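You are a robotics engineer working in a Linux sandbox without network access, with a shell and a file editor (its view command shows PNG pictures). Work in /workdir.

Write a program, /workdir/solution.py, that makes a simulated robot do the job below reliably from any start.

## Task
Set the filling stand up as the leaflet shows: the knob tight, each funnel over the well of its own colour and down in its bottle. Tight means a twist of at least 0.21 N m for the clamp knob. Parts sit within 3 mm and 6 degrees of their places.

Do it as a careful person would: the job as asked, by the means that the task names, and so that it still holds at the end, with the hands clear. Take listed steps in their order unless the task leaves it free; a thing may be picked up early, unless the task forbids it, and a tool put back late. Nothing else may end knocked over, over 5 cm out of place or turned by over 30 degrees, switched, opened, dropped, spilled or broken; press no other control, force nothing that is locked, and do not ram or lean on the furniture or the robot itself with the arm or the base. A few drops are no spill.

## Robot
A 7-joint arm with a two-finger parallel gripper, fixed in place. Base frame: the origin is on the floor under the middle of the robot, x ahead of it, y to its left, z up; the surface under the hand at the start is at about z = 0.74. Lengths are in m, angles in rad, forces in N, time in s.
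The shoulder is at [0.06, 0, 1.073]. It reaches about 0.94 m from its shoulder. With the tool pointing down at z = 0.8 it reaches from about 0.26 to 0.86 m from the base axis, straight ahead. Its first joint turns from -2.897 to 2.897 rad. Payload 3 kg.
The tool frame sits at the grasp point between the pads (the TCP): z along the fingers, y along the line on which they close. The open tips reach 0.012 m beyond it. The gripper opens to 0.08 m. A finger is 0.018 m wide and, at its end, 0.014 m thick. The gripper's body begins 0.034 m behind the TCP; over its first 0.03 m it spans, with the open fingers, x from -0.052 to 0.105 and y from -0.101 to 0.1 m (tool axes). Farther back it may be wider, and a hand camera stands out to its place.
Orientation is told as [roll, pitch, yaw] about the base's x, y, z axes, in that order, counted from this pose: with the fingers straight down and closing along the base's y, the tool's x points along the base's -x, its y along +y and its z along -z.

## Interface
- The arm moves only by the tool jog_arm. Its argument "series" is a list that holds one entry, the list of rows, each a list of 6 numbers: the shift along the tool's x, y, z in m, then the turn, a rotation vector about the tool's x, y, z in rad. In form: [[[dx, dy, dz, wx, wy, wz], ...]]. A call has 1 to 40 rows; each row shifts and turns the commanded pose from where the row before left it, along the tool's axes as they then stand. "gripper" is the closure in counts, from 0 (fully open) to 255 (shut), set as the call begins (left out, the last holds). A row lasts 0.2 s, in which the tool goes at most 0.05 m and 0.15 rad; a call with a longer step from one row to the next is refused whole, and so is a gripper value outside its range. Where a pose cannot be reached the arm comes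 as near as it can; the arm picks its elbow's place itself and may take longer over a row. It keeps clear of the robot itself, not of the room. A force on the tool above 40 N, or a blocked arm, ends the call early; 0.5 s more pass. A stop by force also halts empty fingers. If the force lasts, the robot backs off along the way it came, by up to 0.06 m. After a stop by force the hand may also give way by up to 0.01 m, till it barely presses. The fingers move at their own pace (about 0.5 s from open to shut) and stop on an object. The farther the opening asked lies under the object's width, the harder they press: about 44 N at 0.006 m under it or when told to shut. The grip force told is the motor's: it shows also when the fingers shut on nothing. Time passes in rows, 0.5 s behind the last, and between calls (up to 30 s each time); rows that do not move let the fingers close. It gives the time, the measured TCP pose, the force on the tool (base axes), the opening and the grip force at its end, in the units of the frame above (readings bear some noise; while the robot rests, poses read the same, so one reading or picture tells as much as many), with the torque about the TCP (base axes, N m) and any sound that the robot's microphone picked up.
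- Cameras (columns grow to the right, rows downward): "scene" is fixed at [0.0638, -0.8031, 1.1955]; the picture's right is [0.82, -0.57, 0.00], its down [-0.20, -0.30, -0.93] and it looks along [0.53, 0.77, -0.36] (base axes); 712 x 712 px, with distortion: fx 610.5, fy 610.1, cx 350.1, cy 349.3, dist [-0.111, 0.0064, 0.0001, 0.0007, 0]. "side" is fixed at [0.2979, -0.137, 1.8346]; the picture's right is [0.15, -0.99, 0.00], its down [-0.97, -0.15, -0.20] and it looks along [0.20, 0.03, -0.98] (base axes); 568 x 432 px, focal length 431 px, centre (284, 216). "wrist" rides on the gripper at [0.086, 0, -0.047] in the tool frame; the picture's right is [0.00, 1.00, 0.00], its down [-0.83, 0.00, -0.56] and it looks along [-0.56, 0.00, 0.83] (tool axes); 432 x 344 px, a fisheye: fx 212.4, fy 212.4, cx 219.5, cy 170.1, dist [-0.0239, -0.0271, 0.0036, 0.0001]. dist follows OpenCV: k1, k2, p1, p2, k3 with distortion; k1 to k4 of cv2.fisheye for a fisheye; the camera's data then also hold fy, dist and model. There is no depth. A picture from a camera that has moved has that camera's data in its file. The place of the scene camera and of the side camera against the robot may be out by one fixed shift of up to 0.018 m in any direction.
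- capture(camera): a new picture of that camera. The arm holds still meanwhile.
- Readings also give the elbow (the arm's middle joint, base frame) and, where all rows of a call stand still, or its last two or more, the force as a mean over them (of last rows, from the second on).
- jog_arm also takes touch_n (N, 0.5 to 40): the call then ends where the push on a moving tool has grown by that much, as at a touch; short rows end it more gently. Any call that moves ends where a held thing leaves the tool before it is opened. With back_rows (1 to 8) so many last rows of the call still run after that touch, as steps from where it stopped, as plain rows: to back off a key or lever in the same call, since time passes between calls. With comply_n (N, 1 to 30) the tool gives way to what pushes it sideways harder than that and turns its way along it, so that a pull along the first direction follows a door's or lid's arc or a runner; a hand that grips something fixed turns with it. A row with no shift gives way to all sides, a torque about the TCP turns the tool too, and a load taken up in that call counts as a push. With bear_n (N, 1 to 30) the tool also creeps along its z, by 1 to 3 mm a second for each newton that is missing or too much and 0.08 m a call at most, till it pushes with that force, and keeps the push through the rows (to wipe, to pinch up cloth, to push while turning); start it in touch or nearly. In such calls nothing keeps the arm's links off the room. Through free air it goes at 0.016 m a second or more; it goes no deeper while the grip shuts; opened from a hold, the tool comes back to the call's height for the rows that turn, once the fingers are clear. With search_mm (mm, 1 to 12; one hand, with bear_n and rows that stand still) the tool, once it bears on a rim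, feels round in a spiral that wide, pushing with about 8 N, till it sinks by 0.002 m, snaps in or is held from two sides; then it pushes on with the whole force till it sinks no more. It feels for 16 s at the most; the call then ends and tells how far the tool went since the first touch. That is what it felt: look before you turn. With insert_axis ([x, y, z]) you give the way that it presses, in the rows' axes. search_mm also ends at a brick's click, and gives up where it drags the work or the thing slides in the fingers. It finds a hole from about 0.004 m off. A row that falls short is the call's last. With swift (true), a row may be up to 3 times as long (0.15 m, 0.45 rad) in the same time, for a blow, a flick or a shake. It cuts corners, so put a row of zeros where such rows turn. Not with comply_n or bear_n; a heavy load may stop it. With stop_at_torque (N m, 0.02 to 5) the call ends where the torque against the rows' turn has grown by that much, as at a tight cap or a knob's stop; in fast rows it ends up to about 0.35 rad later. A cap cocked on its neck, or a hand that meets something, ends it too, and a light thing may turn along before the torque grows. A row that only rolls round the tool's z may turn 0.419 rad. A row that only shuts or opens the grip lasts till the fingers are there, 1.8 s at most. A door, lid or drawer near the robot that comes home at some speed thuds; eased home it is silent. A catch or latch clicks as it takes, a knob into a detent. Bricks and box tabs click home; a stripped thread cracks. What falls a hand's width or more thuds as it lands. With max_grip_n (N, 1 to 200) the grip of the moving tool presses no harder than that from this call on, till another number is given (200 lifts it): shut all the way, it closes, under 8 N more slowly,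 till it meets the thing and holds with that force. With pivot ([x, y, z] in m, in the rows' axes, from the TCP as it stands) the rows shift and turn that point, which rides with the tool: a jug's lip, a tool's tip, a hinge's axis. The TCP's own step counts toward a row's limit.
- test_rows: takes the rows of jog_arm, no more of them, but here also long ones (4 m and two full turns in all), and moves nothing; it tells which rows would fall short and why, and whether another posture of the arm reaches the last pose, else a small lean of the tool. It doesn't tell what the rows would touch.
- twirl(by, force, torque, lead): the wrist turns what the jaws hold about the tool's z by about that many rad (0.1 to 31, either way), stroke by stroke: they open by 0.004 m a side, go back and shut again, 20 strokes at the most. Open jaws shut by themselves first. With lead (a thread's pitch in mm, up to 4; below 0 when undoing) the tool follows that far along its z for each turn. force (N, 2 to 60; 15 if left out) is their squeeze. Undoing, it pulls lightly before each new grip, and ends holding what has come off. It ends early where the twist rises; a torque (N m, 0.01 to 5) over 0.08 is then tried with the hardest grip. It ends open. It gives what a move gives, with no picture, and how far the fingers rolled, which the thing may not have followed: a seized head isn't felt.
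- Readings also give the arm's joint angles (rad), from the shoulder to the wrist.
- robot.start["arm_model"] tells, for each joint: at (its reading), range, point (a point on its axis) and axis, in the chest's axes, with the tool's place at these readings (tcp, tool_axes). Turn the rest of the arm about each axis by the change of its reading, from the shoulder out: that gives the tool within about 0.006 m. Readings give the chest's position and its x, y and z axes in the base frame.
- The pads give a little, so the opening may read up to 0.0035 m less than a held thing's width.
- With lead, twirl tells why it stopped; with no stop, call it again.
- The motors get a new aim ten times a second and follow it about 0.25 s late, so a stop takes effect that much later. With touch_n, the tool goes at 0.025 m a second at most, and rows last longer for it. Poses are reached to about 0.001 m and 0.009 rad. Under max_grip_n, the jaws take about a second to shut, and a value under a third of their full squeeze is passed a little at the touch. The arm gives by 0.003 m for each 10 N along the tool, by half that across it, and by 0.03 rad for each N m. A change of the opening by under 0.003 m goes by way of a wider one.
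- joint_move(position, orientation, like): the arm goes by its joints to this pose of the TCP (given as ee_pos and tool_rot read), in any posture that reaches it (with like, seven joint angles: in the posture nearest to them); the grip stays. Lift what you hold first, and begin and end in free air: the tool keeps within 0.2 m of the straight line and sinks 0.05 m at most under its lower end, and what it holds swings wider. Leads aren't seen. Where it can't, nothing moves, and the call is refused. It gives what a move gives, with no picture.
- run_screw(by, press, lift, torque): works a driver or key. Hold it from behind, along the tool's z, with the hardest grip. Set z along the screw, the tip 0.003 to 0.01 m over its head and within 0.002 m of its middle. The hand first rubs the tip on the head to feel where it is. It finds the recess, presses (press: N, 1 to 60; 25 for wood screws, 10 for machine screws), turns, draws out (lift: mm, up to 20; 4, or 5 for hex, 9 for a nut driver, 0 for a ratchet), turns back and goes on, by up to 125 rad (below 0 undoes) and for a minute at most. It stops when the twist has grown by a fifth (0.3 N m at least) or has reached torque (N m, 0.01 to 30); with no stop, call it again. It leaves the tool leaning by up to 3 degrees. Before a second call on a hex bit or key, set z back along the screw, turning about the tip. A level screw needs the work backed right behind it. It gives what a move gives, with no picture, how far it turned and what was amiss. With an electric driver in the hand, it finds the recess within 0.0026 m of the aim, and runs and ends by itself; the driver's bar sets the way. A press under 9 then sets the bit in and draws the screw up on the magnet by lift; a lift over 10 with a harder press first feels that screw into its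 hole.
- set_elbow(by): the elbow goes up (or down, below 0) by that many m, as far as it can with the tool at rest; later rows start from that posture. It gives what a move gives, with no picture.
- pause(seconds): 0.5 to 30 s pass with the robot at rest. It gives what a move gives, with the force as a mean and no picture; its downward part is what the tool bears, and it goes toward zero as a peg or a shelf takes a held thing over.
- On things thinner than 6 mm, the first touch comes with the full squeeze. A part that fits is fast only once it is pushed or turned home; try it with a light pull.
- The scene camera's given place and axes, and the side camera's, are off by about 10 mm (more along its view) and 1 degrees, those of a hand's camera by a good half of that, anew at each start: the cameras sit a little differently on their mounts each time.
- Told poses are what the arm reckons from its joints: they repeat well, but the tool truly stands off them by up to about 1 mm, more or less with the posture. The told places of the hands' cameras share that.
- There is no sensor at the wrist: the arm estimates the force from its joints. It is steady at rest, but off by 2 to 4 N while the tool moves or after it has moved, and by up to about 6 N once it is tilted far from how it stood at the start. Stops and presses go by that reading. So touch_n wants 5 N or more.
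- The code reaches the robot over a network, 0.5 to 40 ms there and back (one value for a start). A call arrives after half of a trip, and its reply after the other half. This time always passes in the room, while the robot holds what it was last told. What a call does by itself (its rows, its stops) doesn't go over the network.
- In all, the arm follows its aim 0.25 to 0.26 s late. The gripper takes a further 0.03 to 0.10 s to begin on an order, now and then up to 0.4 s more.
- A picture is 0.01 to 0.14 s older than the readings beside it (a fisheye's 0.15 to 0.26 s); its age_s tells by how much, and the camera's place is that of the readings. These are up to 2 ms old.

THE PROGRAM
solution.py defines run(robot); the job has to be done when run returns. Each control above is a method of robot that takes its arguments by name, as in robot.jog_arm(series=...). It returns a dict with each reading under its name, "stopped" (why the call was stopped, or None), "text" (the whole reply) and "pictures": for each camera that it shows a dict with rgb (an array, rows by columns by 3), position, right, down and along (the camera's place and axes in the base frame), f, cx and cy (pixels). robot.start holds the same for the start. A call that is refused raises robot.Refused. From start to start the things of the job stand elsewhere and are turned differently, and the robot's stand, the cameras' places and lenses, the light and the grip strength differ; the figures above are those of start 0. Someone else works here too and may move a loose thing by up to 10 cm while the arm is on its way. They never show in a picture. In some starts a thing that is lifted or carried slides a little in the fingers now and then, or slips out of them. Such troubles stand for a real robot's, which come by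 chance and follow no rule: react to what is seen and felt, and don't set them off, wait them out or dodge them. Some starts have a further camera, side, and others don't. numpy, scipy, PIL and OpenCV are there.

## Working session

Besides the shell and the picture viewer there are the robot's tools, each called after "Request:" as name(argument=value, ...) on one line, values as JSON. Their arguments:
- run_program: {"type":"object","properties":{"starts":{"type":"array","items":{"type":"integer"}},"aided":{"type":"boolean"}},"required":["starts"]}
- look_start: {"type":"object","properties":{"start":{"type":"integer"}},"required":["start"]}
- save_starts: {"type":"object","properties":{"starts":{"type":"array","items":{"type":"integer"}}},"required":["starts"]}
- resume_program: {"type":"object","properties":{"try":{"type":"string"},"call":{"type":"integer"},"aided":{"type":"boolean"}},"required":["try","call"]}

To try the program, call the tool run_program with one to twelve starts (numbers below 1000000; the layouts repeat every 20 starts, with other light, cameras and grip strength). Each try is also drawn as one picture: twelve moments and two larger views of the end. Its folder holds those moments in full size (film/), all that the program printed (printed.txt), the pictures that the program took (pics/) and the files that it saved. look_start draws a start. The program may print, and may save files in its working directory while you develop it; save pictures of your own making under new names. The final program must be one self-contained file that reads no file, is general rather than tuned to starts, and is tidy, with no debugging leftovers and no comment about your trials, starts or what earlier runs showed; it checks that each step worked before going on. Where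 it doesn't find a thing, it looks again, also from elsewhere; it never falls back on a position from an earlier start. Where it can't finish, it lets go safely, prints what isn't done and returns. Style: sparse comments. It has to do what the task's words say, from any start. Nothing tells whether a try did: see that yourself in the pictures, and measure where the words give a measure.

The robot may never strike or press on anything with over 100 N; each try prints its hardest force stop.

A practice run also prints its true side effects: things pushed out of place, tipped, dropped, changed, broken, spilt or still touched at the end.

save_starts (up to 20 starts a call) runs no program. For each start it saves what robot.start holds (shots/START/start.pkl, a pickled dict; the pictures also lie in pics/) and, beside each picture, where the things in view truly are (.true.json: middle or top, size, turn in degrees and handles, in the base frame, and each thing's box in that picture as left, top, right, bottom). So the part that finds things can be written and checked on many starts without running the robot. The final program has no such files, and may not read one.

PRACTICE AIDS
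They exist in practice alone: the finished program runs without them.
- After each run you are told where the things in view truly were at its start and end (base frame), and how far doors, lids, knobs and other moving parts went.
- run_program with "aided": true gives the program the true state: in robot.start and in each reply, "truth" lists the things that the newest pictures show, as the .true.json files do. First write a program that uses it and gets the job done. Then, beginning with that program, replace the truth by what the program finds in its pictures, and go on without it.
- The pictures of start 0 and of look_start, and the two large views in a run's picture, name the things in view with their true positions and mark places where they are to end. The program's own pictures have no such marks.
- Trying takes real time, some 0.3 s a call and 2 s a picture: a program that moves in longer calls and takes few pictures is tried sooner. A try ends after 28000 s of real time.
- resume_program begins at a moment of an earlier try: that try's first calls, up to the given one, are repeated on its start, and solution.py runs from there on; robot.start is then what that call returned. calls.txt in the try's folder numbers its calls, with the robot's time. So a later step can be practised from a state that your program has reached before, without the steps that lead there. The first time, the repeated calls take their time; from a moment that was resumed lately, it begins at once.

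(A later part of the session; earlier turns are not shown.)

```bash
cd /workdir && cat src/a_base.py src/b_view.py src/c_shape.py src/d_models.py
```

```text
import copy

import cv2
import numpy as np
from scipy import ndimage
from scipy.spatial.transform import Rotation

UP = np.array([0.0, 0.0, 1.0])
TOOL_DOWN = np.diag([-1.0, 1.0, -1.0])


def norm(v):
    return np.linalg.norm(v, axis=-1)


def unit(v):
    v = np.asarray(v, float)
    return v / np.maximum(norm(v), 1e-12)[..., None]


def rot(vec):
    return Rotation.from_rotvec(vec).as_matrix()


def rotvec(R):
    return Rotation.from_matrix(R).as_rotvec()


def rot_z(a):
    return rot(np.multiply.outer(a, UP))


def wrap(a, period=2 * np.pi):
    return (a + period / 2) % period - period / 2


def frame(R=None, p=(0, 0, 0)):
    R = np.eye(3) if R is None else np.asarray(R, float)
    p = np.asarray(p, float)
    T = np.zeros(np.broadcast_shapes(R.shape[:-2], p.shape[:-1]) + (4, 4))
    T[..., :3, :3], T[..., :3, 3], T[..., 3, 3] = R, p, 1
    return T


def inv(T):
    Rt = np.swapaxes(T[..., :3, :3], -1, -2)
    return frame(Rt, -(Rt @ T[..., :3, 3:])[..., 0])


def apply(T, P):
    return P @ np.swapaxes(T[..., :3, :3], -1, -2) + T[..., None, :3, 3]


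def shifted(T, d):
    T = T.copy()
    T[..., :3, 3] += d
    return T


def turn_between(a, b):
    axis = np.cross(a, b)
    if norm(axis) < 1e-9:
        return np.eye(3)
    return rot(unit(axis) * np.arctan2(norm(axis), np.dot(a, b)))


def axis_frame(axis, p):
    return frame(turn_between(UP, unit(axis)), p)


def blend(A, B, s):
    s = np.asarray(s, float)
    w = rotvec(A[:3, :3].T @ B[:3, :3])
    return frame(A[:3, :3] @ rot(np.multiply.outer(s, w)), A[:3, 3] + np.multiply.outer(s, B[:3, 3] - A[:3, 3]))


def gap(A, B):
    return norm(A[:3, 3] - B[:3, 3]), norm(rotvec(A[:3, :3].T @ B[:3, :3]))


class Kinematics:
    def __init__(self, start):
        m = start["arm_model"]
        chest = frame(np.array(start["chest axes"]).T, start["chest position"])
        self.q0 = np.array(m["at"])
        self.lo, self.hi = np.array(m["range"]).T
        self.point = apply(chest, np.array(m["point"]))
        self.axis = unit(np.array(m["axis"]) @ chest[:3, :3].T)
        self.tool = chest @ frame(rot(rotvec(np.array(m["tool_axes"]).T)), m["tcp"])
        self.skew = np.array([np.cross(a, np.eye(3)).T for a in self.axis])
        self.shoulder = self.point[0]

    def chain(self, q):
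        d = np.asarray(q) - self.q0
        T, out = np.eye(4), []
        for i, K in enumerate(self.skew):
            s, c = np.sin(d[..., i, None, None]), np.cos(d[..., i, None, None])
            R = np.eye(3) + s * K + (1 - c) * (K @ K)
            T = T @ frame(R, self.point[i] - R @ self.point[i])
            out.append(T)
        return out

    def fk(self, q):
        return self.chain(q)[-1] @ self.tool

    def jacobian(self, q):
        chain = self.chain(q)
        T = chain[-1] @ self.tool
        cols = []
        for C, p, a in zip(chain, self.point, self.axis):
            w = C[..., :3, :3] @ a
            arm = T[..., :3, 3] - C[..., :3, :3] @ p - C[..., :3, 3]
            cols.append(np.concatenate([np.cross(w, arm), 0.25 * w], -1))
        return T, np.stack(cols, -1)

    def ik(self, T, q, margin=0.05, steps=40):
        q = np.array(np.broadcast_to(q, (len(T), 7)))
        lo, hi = self.lo + margin, self.hi - margin
        live, ok = np.arange(len(T)), np.zeros(len(T), bool)
        for _ in range(steps):
            now, J = self.jacobian(q[live])
            w = rotvec(T[live, :3, :3] @ np.swapaxes(now[:, :3, :3], 1, 2))
            e = np.concatenate([T[live, :3, 3] - now[:, :3, 3], 0.25 * w], 1)
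            done = norm(e) < 3e-4
            ok[live[done]] = True
            live, J, e = live[~done], J[~done], e[~done]
            if not len(live):
                break
            damp = (1e-4 + 0.05 * norm(e) ** 2)[:, None, None] * np.eye(6)
            for _ in range(2):
                Jt = np.swapaxes(J, 1, 2)
                dq = (Jt @ np.linalg.solve(J @ Jt + damp, e[..., None]))[..., 0]
                stuck = ((q[live] <= lo) & (dq < 0)) | ((q[live] >= hi) & (dq > 0))
                J = J * ~stuck[:, None]
            dq /= np.maximum(1, np.abs(dq).max(1) / 0.5)[:, None]
            q[live] = np.clip(q[live] + dq, lo, hi)
        return q, ok


class View:
    """One picture with its camera; `mount` is the correction of the camera's told pose."""

    def __init__(self, pic, mount=None):
        self.rgb = np.asarray(pic["rgb"])
        self.h, self.w = self.rgb.shape[:2]
        axes = np.array([pic["right"], pic["down"], pic["along"]], float).T
        self.told = frame(rot(rotvec(axes)), pic["position"])
        self.f = np.array([pic["f"], pic.get("fy", pic["f"])], float)
        self.c = np.array([pic["cx"], pic["cy"]], float)
        self.fisheye = pic.get("model") == "fisheye"
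        self.k = np.zeros(5)
        dist = np.ravel(pic.get("dist", []))
        self.k[:len(dist)] = dist[:5]
        self.remount(np.eye(4) if mount is None else mount)

    def remount(self, mount):
        self.pose = self.told @ mount
        self.eye = self.pose[:3, 3]

    def lens(self, X):
        k, z = self.k, X[..., 2]
        if self.fisheye:
            r = np.maximum(np.hypot(X[..., 0], X[..., 1]), 1e-9)
            t = np.arctan2(r, z)
            ahead = t < 1.2
            t2 = np.minimum(t, 1.3) ** 2
            xy = X[..., :2] * (t * (1 + t2 * (k[0] + t2 * (k[1] + t2 * (k[2] + t2 * k[3])))) / r)[..., None]
        else:
            x, y = np.moveaxis(X[..., :2] / np.maximum(z, 1e-6)[..., None], -1, 0)
            r2 = np.minimum(x * x + y * y, 1.6)
            ahead = (z > 0) & (r2 < 1.6)
            s = 1 + r2 * (k[0] + r2 * (k[1] + r2 * k[4]))
            xy = np.stack([x * s + 2 * k[2] * x * y + k[3] * (r2 + 2 * x * x),
                           y * s + 2 * k[3] * x * y + k[2] * (r2 + 2 * y * y)], -1)
        return np.where(ahead[..., None], xy * self.f + self.c, -1e4)

    def project(self, P):
        return self.lens((P - self.eye) @ self.pose[:3, :3])

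    def rays(self, uv):
        uv = np.asarray(uv, float)
        xy = (uv - self.c) / self.f
        if self.fisheye:
            r = np.maximum(norm(xy), 1e-9)
            grid = np.linspace(0, 1.3, 400)
            t = np.interp(r, grid * (1 + sum(self.k[i] * grid ** (2 * i + 2) for i in range(4))), grid)
            d = np.concatenate([xy * (np.sin(t) / r)[..., None], np.cos(t)[..., None]], -1)
        else:
            d = np.concatenate([xy, np.ones_like(xy[..., :1])], -1)
            for _ in range(8):
                d[..., :2] += np.clip((uv - self.lens(d)) / self.f, -0.2, 0.2)
        return unit(d) @ self.pose[:3, :3].T

    def on_level(self, uv, z):
        d = self.rays(uv)
        return self.eye + d * ((z - self.eye[2]) / np.minimum(d[..., 2], -1e-3))[..., None]


def segment(a, b, step):
    a, b = np.array(a, float), np.array(b, float)
    n = int(norm(b - a) / step + 0.7) or 1
    s = (np.arange(n)[:, None] + 0.5) / n
    return a + s * (b - a), np.tile(unit(b - a), (n, 1))


def circle(r, z, step, x=0.0):
    n = max(10, int(round(2 * np.pi * r / step)))
    a = 2 * np.pi * (np.arange(n) + 0.5) / n
    c, s = np.cos(a), np.sin(a)
    return np.c_[x + r * c, r * s, np.full(n, z)], np.c_[-s, c, np.zeros(n)]


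def join(curves):
    curves = list(curves) + [(np.zeros((0, 3)),) * 2]
    return tuple(np.concatenate(c) for c in zip(*curves))


class Block:
    """A box, with round holes (x, radius) along its z."""

    def __init__(self, size, at, turn=(0, 0, 0), holes=(), step=0.004):
        self.hi = np.array(size) / 2
        self.lo, self.pose, self.holes, self.step = -self.hi, frame(rot(turn), at), holes, step
        curves = []
        for k in range(3):
            for signs in ((1, 1, 1), (1, 1, -1), (1, -1, 1), (1, -1, -1)):
                a = np.roll(signs, k) * self.hi
                curves.append(segment(a, a - 2 * self.hi * np.eye(3)[k], step))
        curves += [circle(r, z, step / 2, x) for x, r in holes for z in (self.lo[2], self.hi[2])]
        self.creases = join(curves)

    def sdf(self, P):
        q = np.abs(P) - self.hi
        d = norm(np.maximum(q, 0)) + np.minimum(q.max(-1), 0)
        for x, r in self.holes:
            d = np.maximum(d, r - np.hypot(P[..., 0] - x, P[..., 1]))
        return d

    def edges(self, eye):
        return self.creases

    def skin(self, step):
        ticks = [np.linspace(-h, h, int(np.ceil(2 * h / step)) + 1) for h in self.hi]
        P = np.stack(np.meshgrid(*ticks), -1).reshape(-1, 3)
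        return P[np.abs(self.sdf(P)) < 1e-6]


class Lathe:
    """A turned solid: outer and inner profiles (r, z, sharp) in mm, each from the foot up."""

    CELL, PAD = 0.0004, 0.02

    def __init__(self, outer, inner=(), at=(0, 0, 0), step=0.003):
        nodes = np.array(list(outer) + list(inner)[::-1], float)
        self.outer, self.pose, self.step = nodes[:len(outer), :2] / 1000, frame(None, at), step
        self.creases = join(circle(r / 1000, z / 1000, step) for r, z, sharp in nodes if sharp)
        poly = nodes[:, :2] / 1000
        if not inner:
            poly = np.vstack([poly, poly[::-1] * [-1, 1]])
        self.radius = poly[:, 0].max()
        self.lo = np.array([-self.radius, -self.radius, poly[:, 1].min()])
        self.hi = np.array([self.radius, self.radius, poly[:, 1].max()])
        self.corner = np.array([self.radius + self.PAD, self.hi[2] + self.PAD])
        G = np.stack(np.meshgrid(np.arange(0, self.corner[0] + self.CELL, self.CELL),
                                 np.arange(self.lo[2] - self.PAD, self.corner[1] + self.CELL, self.CELL),
                                 indexing="ij"), -1)
        d, inside = np.inf, False
        for a, b in zip(poly, np.roll(poly, -1, 0)):
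            e = b - a + 1e-12
            s = np.clip((G - a) @ e / (e @ e), 0, 1)
            d = np.minimum(d, norm(G - a - s[..., None] * e))
            inside ^= ((a[1] > G[..., 1]) != (b[1] > G[..., 1])) & (G[..., 0] < a[0] + (G[..., 1] - a[1]) * e[0] / e[1])
        self.table = np.where(inside, -d, d)

    def sdf(self, P):
        r, z = np.hypot(P[..., 0], P[..., 1]), P[..., 2]
        rc, zc = np.minimum(r, self.corner[0]), np.clip(z, self.lo[2] - self.PAD, self.corner[1])
        i, j = (rc / self.CELL + 0.5).astype(int), ((zc - self.lo[2] + self.PAD) / self.CELL + 0.5).astype(int)
        return self.table[i, j] + np.hypot(r - rc, z - zc)

    def edges(self, eye):
        return join([self.creases, self.sides(eye)])

    def sides(self, eye):
        curves, far, way = [], np.hypot(*eye[:2]), np.arctan2(eye[1], eye[0])
        for (r0, z0), (r1, z1) in zip(self.outer, self.outer[1:]):
            if z1 - z0 < 0.002:
                continue
            c = (r0 + (r1 - r0) * (eye[2] - z0) / (z1 - z0)) / max(far, 1e-6)
            for sign in (-1, 1) if abs(c) < 1 else ():
                a = way + sign * np.arccos(c)
                u = np.array([np.cos(a), np.sin(a), 0])
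                P, D = segment(r0 * u + z0 * UP, r1 * u + z1 * UP, self.step)
                curves.append((P, sign * D))
        return join(curves)

    def skin(self, step):
        along = np.r_[0, np.cumsum(norm(np.diff(self.outer, axis=0)))]
        s = np.linspace(0, along[-1], int(np.ceil(along[-1] / step)) + 1)
        return join(circle(r, z, step) for r, z in zip(*(np.interp(s, along, c) for c in self.outer.T)))[0]


class Glass(Lathe):
    """A clear turned solid. Only its contour shows, which runs counter-clockwise for the eye."""

    def __init__(self, outer):
        super().__init__(outer)
        slopes = np.diff(self.outer, axis=0)
        faces = np.vstack([(0, -1), slopes[:, ::-1] * [1, -1], (0, 1)])
        rings = []
        for (r, z), (a, b), (c, d) in zip(self.outer, faces, faces[1:]):
            P, D = circle(r, z, self.step)
            out = np.cross(D, UP)
            rings += [(P, D, a * out + b * UP, c * out + d * UP)] * int(a * d > b * c)
        self.rings = [np.concatenate(column) for column in zip(*rings)]

    def edges(self, eye):
        P, D, below, above = self.rings
        below, above = (((eye - P) * n).sum(1) > 0 for n in (below, above))
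        turning = below != above
        return join([(P[turning], D[turning] * np.where(below[turning, None], -1, 1)), self.sides(eye)])


class Shape:
    def __init__(self, *parts):
        self.parts, self.clear = parts, isinstance(parts[0], Glass)
        self.inverse = [inv(p.pose) for p in parts]
        corners = np.concatenate([apply(p.pose, np.where(np.indices((2, 2, 2)).reshape(3, -1).T, p.lo, p.hi))
                                  for p in parts])
        self.lo, self.hi = corners.min(0), corners.max(0)
        self.middle, self.reach = (self.lo + self.hi) / 2, norm(self.hi - self.lo) / 2

    def sdf(self, P):
        return np.min([p.sdf(apply(I, P)) for p, I in zip(self.parts, self.inverse)], 0)

    def skin(self, step):
        return np.concatenate([apply(p.pose, p.skin(step)) for p in self.parts])

    def hides(self, eye, P, slack=-0.0005):
        hidden = np.zeros(len(P), bool)
        if self.clear:
            return hidden
        for part, I in zip(self.parts, self.inverse):
            Q = apply(I, P)
            ray = apply(I, eye[None]) - Q + 1e-12
            a, b = (part.lo - slack - Q) / ray, (part.hi + slack - Q) / ray
            t0, t1 = np.maximum(np.minimum(a, b).max(1), 0), np.minimum(np.maximum(a, b).min(1), 1)
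            k = np.flatnonzero((t1 > t0) & ~hidden)
            if len(k):
                t = t0[k, None] + (t1 - t0)[k, None] * np.linspace(0.01, 0.99, 28)
                hidden[k] = part.sdf(Q[k, None] + t[..., None] * ray[k, None]).min(1) < slack
        return hidden

    def edges(self, eye):
        curves = []
        for part, I in zip(self.parts, self.inverse):
            P, D = part.edges(apply(I, eye[None])[0])
            curves.append((apply(part.pose, P), D @ part.pose[:3, :3].T))
        P, D = join(curves)
        keep = ~self.hides(eye, P)
        return P[keep], D[keep]


class Body:
    def __init__(self, name, shape, pose, score=0.0, tint=0.0):
        self.name, self.shape, self.pose, self.score, self.tint = name, shape, pose, score, tint

    @property
    def middle(self):
        return apply(self.pose, self.shape.middle[None])[0]

    def at(self, pose, score=None):
        return Body(self.name, self.shape, pose, self.score if score is None else score, self.tint)

    def sdf(self, P):
        return self.shape.sdf(apply(inv(self.pose), P))

    def hides(self, eye, P, slack=-0.0005):
        I = inv(self.pose)
        return self.shape.hides(apply(I, eye[None])[0], apply(I, P), slack)


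def tube(inner, outer, foot, top, x, y=0.0):
    return Lathe([(outer, foot, 1), (outer, top, 1)], [(inner, foot, 1), (inner, top, 1)], (x, y, 0))


def peg(radius, foot, top, x):
    return Lathe([(radius, foot, 0), (radius, top, 1)], at=(x, 0, 0), step=0.002)


def hand_shape(opening):
    parts = [Block((0.042, 0.206, 0.08), (0, 0, -0.074))]
    for s in (-1, 1):
        parts += [Block((0.018, 0.014, 0.021), (0, s * (opening / 2 + 0.007), 0.0015)),
                  Block((0.021, 0.022, 0.03), (0, s * (opening / 2 + 0.016), -0.02))]
    return Shape(*parts)


WELL_X, PLATE, POST, STUD, BOARD = 0.068, 0.012, 0.186, 0.211, 0.008
STAND = Shape(Block((0.21, 0.124, PLATE), (0, 0, PLATE / 2)),
              Block((0.049, 0.0155, POST - PLATE), (0, 0, (POST + PLATE) / 2), step=0.003),
              tube(26.2, 30.2, 12, 30, -WELL_X), tube(26.2, 30.2, 12, 30, WELL_X),
              peg(3.6, 186, 211, 0), peg(2.6, 186, 197, -0.017), peg(2.6, 186, 197, 0.017))
BRIDGE = Shape(Block((0.196, 0.052, 0.01), (0, 0, 0.005),
                     holes=[(-WELL_X, 0.02), (WELL_X, 0.02), (0, 0.004), (-0.017, 0.003), (0.017, 0.003)]))
BOTTLE = Shape(Glass([(21.7, 0, 1), (24.5, 5, 0), (24.5, 108.5, 0), (18.9, 121.3, 0), (12.9, 128, 0), (12.9, 154, 1)]))
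FUNNEL = Shape(Lathe([(4.8, 0, 1), (5.5, 28.5, 0), (18.6, 44.4, 0), (18.6, 50.5, 0), (29, 50.5, 1), (29, 80, 1)],
                     [(3, 0, 0), (4, 31, 0), (15, 46, 0), (15, 54.7, 1), (26, 54.7, 1), (26, 80, 1)]))
CUP = Shape(Lathe([(18, 0, 0), (24.8, 6, 0), (24.8, 19, 0), (29.3, 19, 0), (29.3, 20.5, 1), (27.3, 20.5, 0), (27.3, 33, 1)],
                  [(0, 0, 0), (0, 3, 0), (22, 3, 0), (23.7, 33, 1)]))
KNOB = Shape(Lathe([(15, 0, 1), (15, 18, 1)], [(3, 0, 0), (3, 18, 1)], step=0.002))
RING_BOARD = Shape(Block((0.22, 0.24, BOARD), (0, 0, BOARD / 2), step=0.008),
                   tube(27.6, 31, 8, 22, -0.0543, 0.049), tube(27.6, 31, 8, 22, 0.0543, 0.049),
                   Block((0.008, 0.06, 0.012), (-0.036, -0.075, 0.014)),
                   Block((0.008, 0.06, 0.012), (0.036, -0.075, 0.014)))
TUBE_BOARD = Shape(Block((0.22, 0.24, BOARD), (0, 0, BOARD / 2), step=0.008),
                   tube(20.2, 24.3, 8, 64, -0.055, 0.0795), tube(20.2, 24.3, 8, 64, 0.055, 0.0795))
LEAN, SHEET = np.radians(30), 0.305
LEAFLET = Shape(Block((0.42, 0.003, SHEET), (0, 0.0015 + SHEET / 2 * np.sin(LEAN), SHEET / 2 * np.cos(LEAN)),
                      (-LEAN, 0, 0), step=0.012))
```

```bash
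cd /workdir && cat src/e_fit.py src/f_calib.py src/g_scan.py
```

```text
def sample(image, uv, mode=cv2.INTER_LINEAR):
    flat = np.asarray(uv, np.float32).reshape(-1, 2)
    n = len(flat)
    maps = np.resize(flat, (n // 1024 + 1, 1024, 2)) if n else np.zeros((1, 1, 2), np.float32)
    out = cv2.remap(image, maps, None, mode, borderMode=cv2.BORDER_CONSTANT)
    return out.reshape((-1,) + image.shape[2:])[:n].reshape(uv.shape[:-1] + image.shape[2:])


def blur(image, sigma):
    return cv2.GaussianBlur(image, (0, 0), sigma)


VP = [0.14, 0.8, 1.5, 4.0, 8, 0.0]


def gradient(image):
    return [cv2.Sobel(image, cv2.CV_32F, 1 - k, k, scale=1 / 8) for k in (0, 1)]


def probe(n, clear):
    """What an edge with the outward normal n looks like in a picture's field."""
    return -n if clear else np.stack([n[..., 0] ** 2 - n[..., 1] ** 2, 2 * n[..., 0] * n[..., 1]], -1)


class Picture(View):
    """A view made ready for finding edges; `hand` is the gripper as it stood."""

    def __init__(self, pic, mount=None, hand=None):
        super().__init__(pic, mount)
        self.hand, self.fields = hand, {}
        self.log = blur(np.log(self.rgb.astype(np.float32) + 25), 0.6)
        y, x = np.mgrid[:self.h, :self.w]
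        lit = (x > 2) & (y > 2) & (x < self.w - 3) & (y < self.h - 3)
        if self.fisheye:
            lit &= np.hypot(x - self.c[0], y - self.c[1]) < self.f[0] - 4
        self.lit = self.free = lit.astype(np.uint8)
        self.grain = float(np.sqrt(np.median(sum(g * g for g in gradient(self.log)).mean(2)[lit])))

    def contrast(self):
        """Edge direction as a doubled-angle vector, near unit length on a plain edge."""
        gx, gy = gradient(self.log)
        flow = blur(np.dstack([(gx * gx - gy * gy).mean(2), (2 * gx * gy).mean(2), (gx * gx + gy * gy).mean(2)]), 0.7)
        return flow[..., :2] / (flow[..., 2:] + (2 * self.grain + 0.006) ** 2)

    def veil(self):
        """A vector that points into glass, which turns warm ground greyer and grey ground warmer."""
        blue = self.log[..., 2] - self.log[..., 0]
        free = cv2.erode(self.free, np.ones((3, 3))).astype(np.float32)

        def around(image, sigma):
            return blur(image * free, sigma) / (blur(free, sigma) + 1e-3)

        grey = np.clip((around(blue, 3) + VP[0]) / 0.1, 0, 1)
        gx, gy = ((1 - grey) * (a - VP[1] * around(a, 3)) + grey * (b - VP[1] * around(b, 3)) for a, b in
                  zip(gradient(blur(blue - VP[5] * self.log[..., 0], 0.6)), gradient(blur(0.5 * self.log[..., 1] - blue, 0.6))))
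        size = np.hypot(gx, gy)
        noise = VP[2] * np.median(size[self.lit > 0]) + 0.0005
        gx, gy = (g * free / np.hypot(size, 2 * noise) / (1 + (size / 0.06) ** 2) for g in (gx, gy))
        xx, xy, yy = (VP[3] * around(m, VP[4]) for m in (gx * gx, gx * gy, gy * gy))
        xx, yy = xx + 0.35, yy + 0.35
        return np.dstack([yy * gx - xy * gy, xx * gy - xy * gx]) / (xx * yy - xy * xy)[..., None] * 0.7

    def field(self, clear, sigma=0):
        if (clear, sigma) not in self.fields:
            self.fields[clear, sigma] = blur(self.field(clear), sigma) if sigma else \
                (self.veil() if clear else self.contrast() * self.free[..., None]).astype(np.float32)
        return self.fields[clear, sigma]

    def fresh(self):
        """A copy on which things that are already explained can be blotted out."""
        twin = copy.copy(self)
        twin.free, twin.fields = self.lit.copy(), {}
        if self.hand is not None:
            twin.cover(self.hand)
        return twin

    def cover(self, body):
        uv = np.stack(np.meshgrid(np.arange(1, self.w + 1, 3), np.arange(1, self.h + 1, 3)), -1)
        far = self.eye + self.rays(uv).reshape(-1, 3) * (norm(body.middle - self.eye) + body.shape.reach)
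        hidden = body.hides(self.eye, far, 0.002).reshape(uv.shape[:2]).astype(np.uint8)
        self.free[cv2.dilate(np.kron(hidden, np.ones((3, 3), np.uint8)), np.ones((3, 3)))[:self.h, :self.w] > 0] = 0
        self.fields = {}

    def wipe(self, body):
        P, D = self.outline(body)
        ends = np.stack([self.project(P + s * D) for s in (-0.0045, 0.0045)], 1)
        cv2.polylines(self.free, np.round(ends[(ends > -100).all((1, 2))]).astype(np.int32), False, 0, 4)
        self.fields = {}

    def canvas(self, clear):
        """The field with even streaks taken out, and beside it where it can be trusted."""
        if (clear, "canvas") not in self.fields:
            free, flow = self.free.astype(np.float32)[..., None], self.field(clear)
            self.fields[clear, "canvas"] = blur(np.dstack([flow - 0.7 * blur(flow, 5) * free, free]), 0.8)
        return self.fields[clear, "canvas"]

    def sees(self, P, others=()):
        seen = sample(self.lit, self.project(P), cv2.INTER_NEAREST) > 0
        for body, slack in [(self.hand, 0.002)] * (self.hand is not None) + [(b, 0.001) for b in others]:
            k = np.flatnonzero(seen)
            if len(k):
                seen[k] = ~body.hides(self.eye, P[k], slack)
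        return seen

    def outline(self, body, others=()):
        P, D = body.shape.edges(apply(inv(body.pose), self.eye[None])[0])
        P, D = apply(body.pose, P), D @ body.pose[:3, :3].T
        keep = self.sees(P, others) & (norm(np.cross(D, unit(P - self.eye))) > 0.3)
        return P[keep], D[keep]

    def across(self, P, D):
        uv = self.project(P)
        t = unit(self.project(P + 0.0003 * D) - uv)
        return uv, t[..., ::-1] * [-1, 1]

    def response(self, P, D, clear=False, sigma=0):
        uv, n = self.across(P, D)
        return (sample(self.field(clear, sigma), uv) * probe(n, clear)).sum(-1)

    def nearest_edge(self, uv, n, spread, clear):
        s = np.arange(-8, 8.01, 0.5)
        along = n[:, None, None, ::-1] * [-1, 1] * np.array([-1.2, 0, 1.2])[:, None]
        line = uv[:, None, None] + s[:, None, None] * n[:, None, None] + along
        if clear:
            g, noise = np.maximum(-(sample(self.field(True), line).mean(2) * n[:, None]).sum(2), 0), 0.4
        else:
            g = (np.gradient(sample(self.log, line, cv2.INTER_CUBIC).mean(2), 0.5, axis=1) ** 2).mean(2)
            g, noise = np.sqrt(g), 2 * self.grain + 0.01
        g = np.sqrt(ndimage.gaussian_filter1d(g * g, 1.2 if clear else 0.6, axis=1))
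        a, b, c = g[:, :-2], g[:, 1:-1], g[:, 2:]
        strength = b * b / (b * b + noise ** 2) * ((b > a) & (b >= c))
        at = s[1:-1] + 0.25 * (a - c) / np.minimum(a - 2 * b + c, -1e-9) * (strength > 0)
        k = np.argmax(strength * b ** 0.3 * np.exp(-0.5 * (at / spread) ** 2), 1)
        rows = np.arange(len(uv))
        return at[rows, k], strength[rows, k] * sample(self.free, uv, cv2.INTER_NEAREST)


def nudge(pose, pivot, twist):
    """The pose turned about `pivot` and shifted, by twists (shift, rotation vector) in the base axes."""
    R = rot(twist[..., 3:])
    return frame(R, pivot - R @ pivot + twist[..., :3]) @ pose


def freedom(shift, turn=(0, 0, 0), axes=np.eye(3)):
    """The twists by which a pose is uncertain, one row for each way."""
    rows = [np.r_[s * a, 0, 0, 0] for s, a in zip(shift, axes.T) if s]
    return np.array(rows + [np.r_[0, 0, 0, t * a] for t, a in zip(turn, axes.T) if t])


def support(body, views, others=()):
    """How well the pictures bear the body's outline out, from about 0 to 1."""
    total, count = 0.0, 30.0
    for v in views:
        P, D = v.outline(body, others)
        if len(P):
            pixels = 0.003 * v.f[0] / max(norm(body.middle - v.eye), 0.2)
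            total += pixels * v.response(P, D, body.shape.clear).sum()
            count += pixels * (0.3 + 0.7 * sample(v.free, v.project(P), cv2.INTER_NEAREST)).sum()
    return total / count


def search(body, views, ways, others=(), tries=400, rounds=5, points=260):
    """Random search, narrowing round by round, for the pose whose outline lies on edges."""
    rng = np.random.default_rng(0)
    mean, cov, pivot = np.zeros(len(ways)), np.eye(len(ways)), body.middle
    best = body
    for turn in range(rounds):
        x = rng.multivariate_normal(mean, cov, tries * (2 if turn == 0 else 1))
        x[0] = mean
        moves = nudge(np.eye(4), pivot, x @ ways)
        back = moves @ body.pose @ inv(best.pose)
        curves = [(v,) + v.outline(best, others) for v in views]
        stride = max(1, sum(len(c[1]) for c in curves) // points)
        score = -0.003 * (x * x).sum(1)
        total = max(1, sum(len(c[1][::stride]) for c in curves))
        spread = np.sqrt(np.diag(cov)) @ np.abs(ways)
        for v, P, D in curves:
            if len(P):
                pixels = (spread[:3].max() + 0.5 * spread[3:].max() * body.shape.reach) * v.f[0] / norm(pivot - v.eye)
                sigma = 2.0 if pixels > 7 else 1.0 if pixels > 2.5 else 0
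                turned = D[::stride] @ np.swapaxes(back[:, :3, :3], 1, 2)
                score += v.response(apply(back, P[::stride]), turned, body.shape.clear, sigma).sum(1) / total
        order = np.argsort(-score)[:tries // 16]
        mean = x[order[0]] if turn < 2 else x[order[:8]].mean(0)
        d = x[order] - mean
        cov = 0.7 * d.T @ d / len(d) + 0.08 * cov
        best = body.at(nudge(body.pose, pivot, mean @ ways))
    return best


def refine(body, views, ways, others=(), spreads=(2.5, 1.8, 1.2, 1.0, 0.8)):
    """Pulls the outline onto the nearest edges."""
    x, start, pivot = np.zeros(len(ways)), body.pose, body.middle
    for spread in spreads:
        H, g = np.eye(len(ways)) * 2.0, -2.0 * x
        for v in views:
            P, D = v.outline(body, others)
            if len(P) < 5:
                continue
            uv, n = v.across(P, D)
            off, strength = v.nearest_edge(uv, n, spread, body.shape.clear)
            flow = ways[:, None, :3] + np.cross(ways[:, None, 3:], P - body.middle)
            J = ((v.project(P + 0.01 * flow) - uv) * n).sum(-1).T / 0.01
            w = strength / (1 + (off / (0.7 * spread)) ** 2) ** 2
            H, g = H + J.T @ (w[:, None] * J), g + J.T @ (w * off)
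        x = x + 1.2 * np.linalg.solve(H, g)
        body = body.at(nudge(start, pivot, x @ ways))
    body.score = support(body, views, others)
    return body


def fit(body, views, ways, others=(), **effort):
    return refine(search(body, views, ways, others, **effort), views, ways, others)


def match_views(views):
    """Rays (camera axes) of the features that two pictures share, with the pictures' numbers."""
    sift, found, rows = cv2.SIFT_create(1200, contrastThreshold=0.012, enable_precise_upscale=True), [], []
    for v in views:
        grey = cv2.resize(cv2.cvtColor(v.rgb, cv2.COLOR_RGB2GRAY), None, fx=1.5, fy=1.5, interpolation=cv2.INTER_CUBIC)
        keys, marks = sift.detectAndCompute(grey, cv2.resize(v.lit, grey.shape[::-1]))
        uv = (np.array([k.pt for k in keys]).reshape(-1, 2) + 0.5) / 1.5 - 0.5
        found.append((uv, np.sqrt(marks / marks.sum(1, keepdims=True)) if len(keys) > 10 else None))
    for i, j in zip(*np.triu_indices(len(views), 1)):
        (a, da), (b, db) = found[i], found[j]
        if da is None or db is None or not 0.04 < norm(views[i].eye - views[j].eye) < 0.6:
            continue
        d = np.sqrt(np.maximum(2 - 2 * da @ db.T, 0))
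        k, two = d.argmin(1), np.partition(d, 1, axis=1)[:, :2]
        good = (two[:, 0] < 0.78 * two[:, 1]) & (d.argmin(0)[k] == np.arange(len(k))) & (norm(a - b[k]) > 4)
        rays = [views[n].rays(uv[good]) @ views[n].pose[:3, :3] for n, uv in ((i, a), (j, b[k]))]
        rows.append(np.column_stack([np.full((good.sum(), 2), (i, j))] + rays))
    rows = np.concatenate(rows + [np.zeros((0, 8))])
    return rows[:, :2].astype(int).T, np.stack([rows[:, 2:5], rows[:, 5:]])


def calibrate(views):
    """The wrist camera's true place on its mount, from the way the pictures overlap, and the points in them."""
    pairs, rays = match_views(views)
    told = np.array([v.told for v in views])

    def cross(x):
        poses = (told @ frame(rot(x[3:]), x[:3]))[pairs]
        (a, b), (p, q) = (poses[..., :3, :3] @ rays[..., None])[..., 0], poses[..., :3, 3]
        na, nb, n = np.cross(q - p, a), np.cross(q - p, b), np.cross(a, b)
        miss = views[0].f[0] * (na * b).sum(1) / np.hypot(norm(na), norm(nb))
        depth = (nb * n).sum(1) / np.maximum((n * n).sum(1), 1e-9)
        return miss, p + depth[:, None] * a, (depth > 0.08) & (depth < 1.0) & (norm(n) > 0.1)

    x, prior = np.zeros(6), np.diag(1 / np.array([0.01, 0.01, 0.015, 0.015, 0.015, 0.015]) ** 2)
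    for spread in (6, 5, 4, 3, 2, 1.5, 1, 1, 0.7, 0.5, 0.5, 0.5, 0.5):
        miss, points, near = cross(x)
        J = np.stack([(cross(x + d)[0] - miss) / 1e-6 for d in 1e-6 * np.eye(6)], 1)
        w = near / (1 + (miss / spread) ** 2) ** 2 / spread ** 2
        H = J.T @ (w[:, None] * J) + prior
        x -= np.linalg.solve(H, J.T @ (w * miss) + prior @ x)
    return frame(rot(x[3:]), x[:3]), points[near & (np.abs(miss) < 0.8)], np.sqrt(np.diag(np.linalg.inv(H)))


def quadratic(xy):
    x, y = xy.T
    return np.array([np.ones_like(x), x, y, x * x, x * y, y * y])


class Tile:
    """A square of level shifts, over which the picture of a point is taken to move quadratically."""

    def __init__(self, half, cells):
        ticks = (np.arange(cells) + 0.5) * 2 / cells - 1
        knots, grid = (np.stack(np.meshgrid(t, t), -1).reshape(-1, 2) for t in (np.array([-0.85, 0, 0.85]), ticks))
        self.blend = (np.linalg.pinv(quadratic(knots)) @ quadratic(grid)).astype(np.float32)
        self.half, self.knots, self.shifts = half, *(np.c_[a * half, np.zeros(len(a))] for a in (knots, grid))

    def scan(self, body, views, points=64):
        total, count, eyes = 0.0, 0.0, inv(body.pose)
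        for v in views:
            P, D = body.shape.edges(apply(eyes, v.eye[None])[0])
            k = np.linspace(0, len(P) - 1, points).astype(int)
            P, D = apply(body.pose, P[k]), D[k] @ body.pose[:3, :3].T
            uv, n = v.across(P[:, None] + self.knots, D[:, None])
            good = (uv > -1e3).all((1, 2)) & (norm(np.cross(D, unit(P - v.eye))) > 0.3)
            if good.sum() > 4:
                terms = np.concatenate([uv, probe(n, body.shape.clear)], -1)[good].astype(np.float32)
                x, y, c, s = np.moveaxis(terms, -1, 0) @ self.blend
                f = cv2.remap(v.canvas(body.shape.clear), x, y, cv2.INTER_LINEAR)
                weight = 1 / norm(body.middle - v.eye) ** 2 / points
                total = total + weight * (f[..., 0] * c + f[..., 1] * s).sum(0)
                count = count + weight * f[..., 2].sum(0)
        nearest = max([1 / norm(body.middle - v.eye) ** 2 for v in views] + [1])
        return total / (count + 0.5 * nearest) * np.ones(len(self.shifts))


def facing(views, point, most):
    """The nearest views that show the point."""
    seen = [v for v in views if norm(point - v.eye) < 0.7 and norm(v.project(point) - v.c) < 0.95 * v.f[0]]
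    return sorted(seen, key=lambda v: norm(point - v.eye) + 0.001 * norm(v.project(point) - v.c))[:most]


def candidates(bodies, views, centres, tile, most, eyes=5):
    """The best few places, apart from each other, for any of the bodies (given at the origin)."""
    rows = []
    for centre in centres:
        near = facing(views, centre + bodies[0].middle * UP, eyes)
        if near:
            scores = np.array([tile.scan(b.at(shifted(b.pose, centre)), near) for b in bodies])
            best, which = scores.max(0), scores.argmax(0)
            rows += [(best[k], which[k], centre + tile.shifts[k]) for k in np.argsort(-best)[:40] if best[k] > 0.03]
    found = []
    for score, k, place in sorted(rows, key=lambda r: -r[0]):
        if len(found) < most and all(norm(place[:2] - f.middle[:2]) > 0.03 for f in found):
            found.append(Body(bodies[k].name, bodies[k].shape, shifted(bodies[k].pose, place), score))
    return found
```

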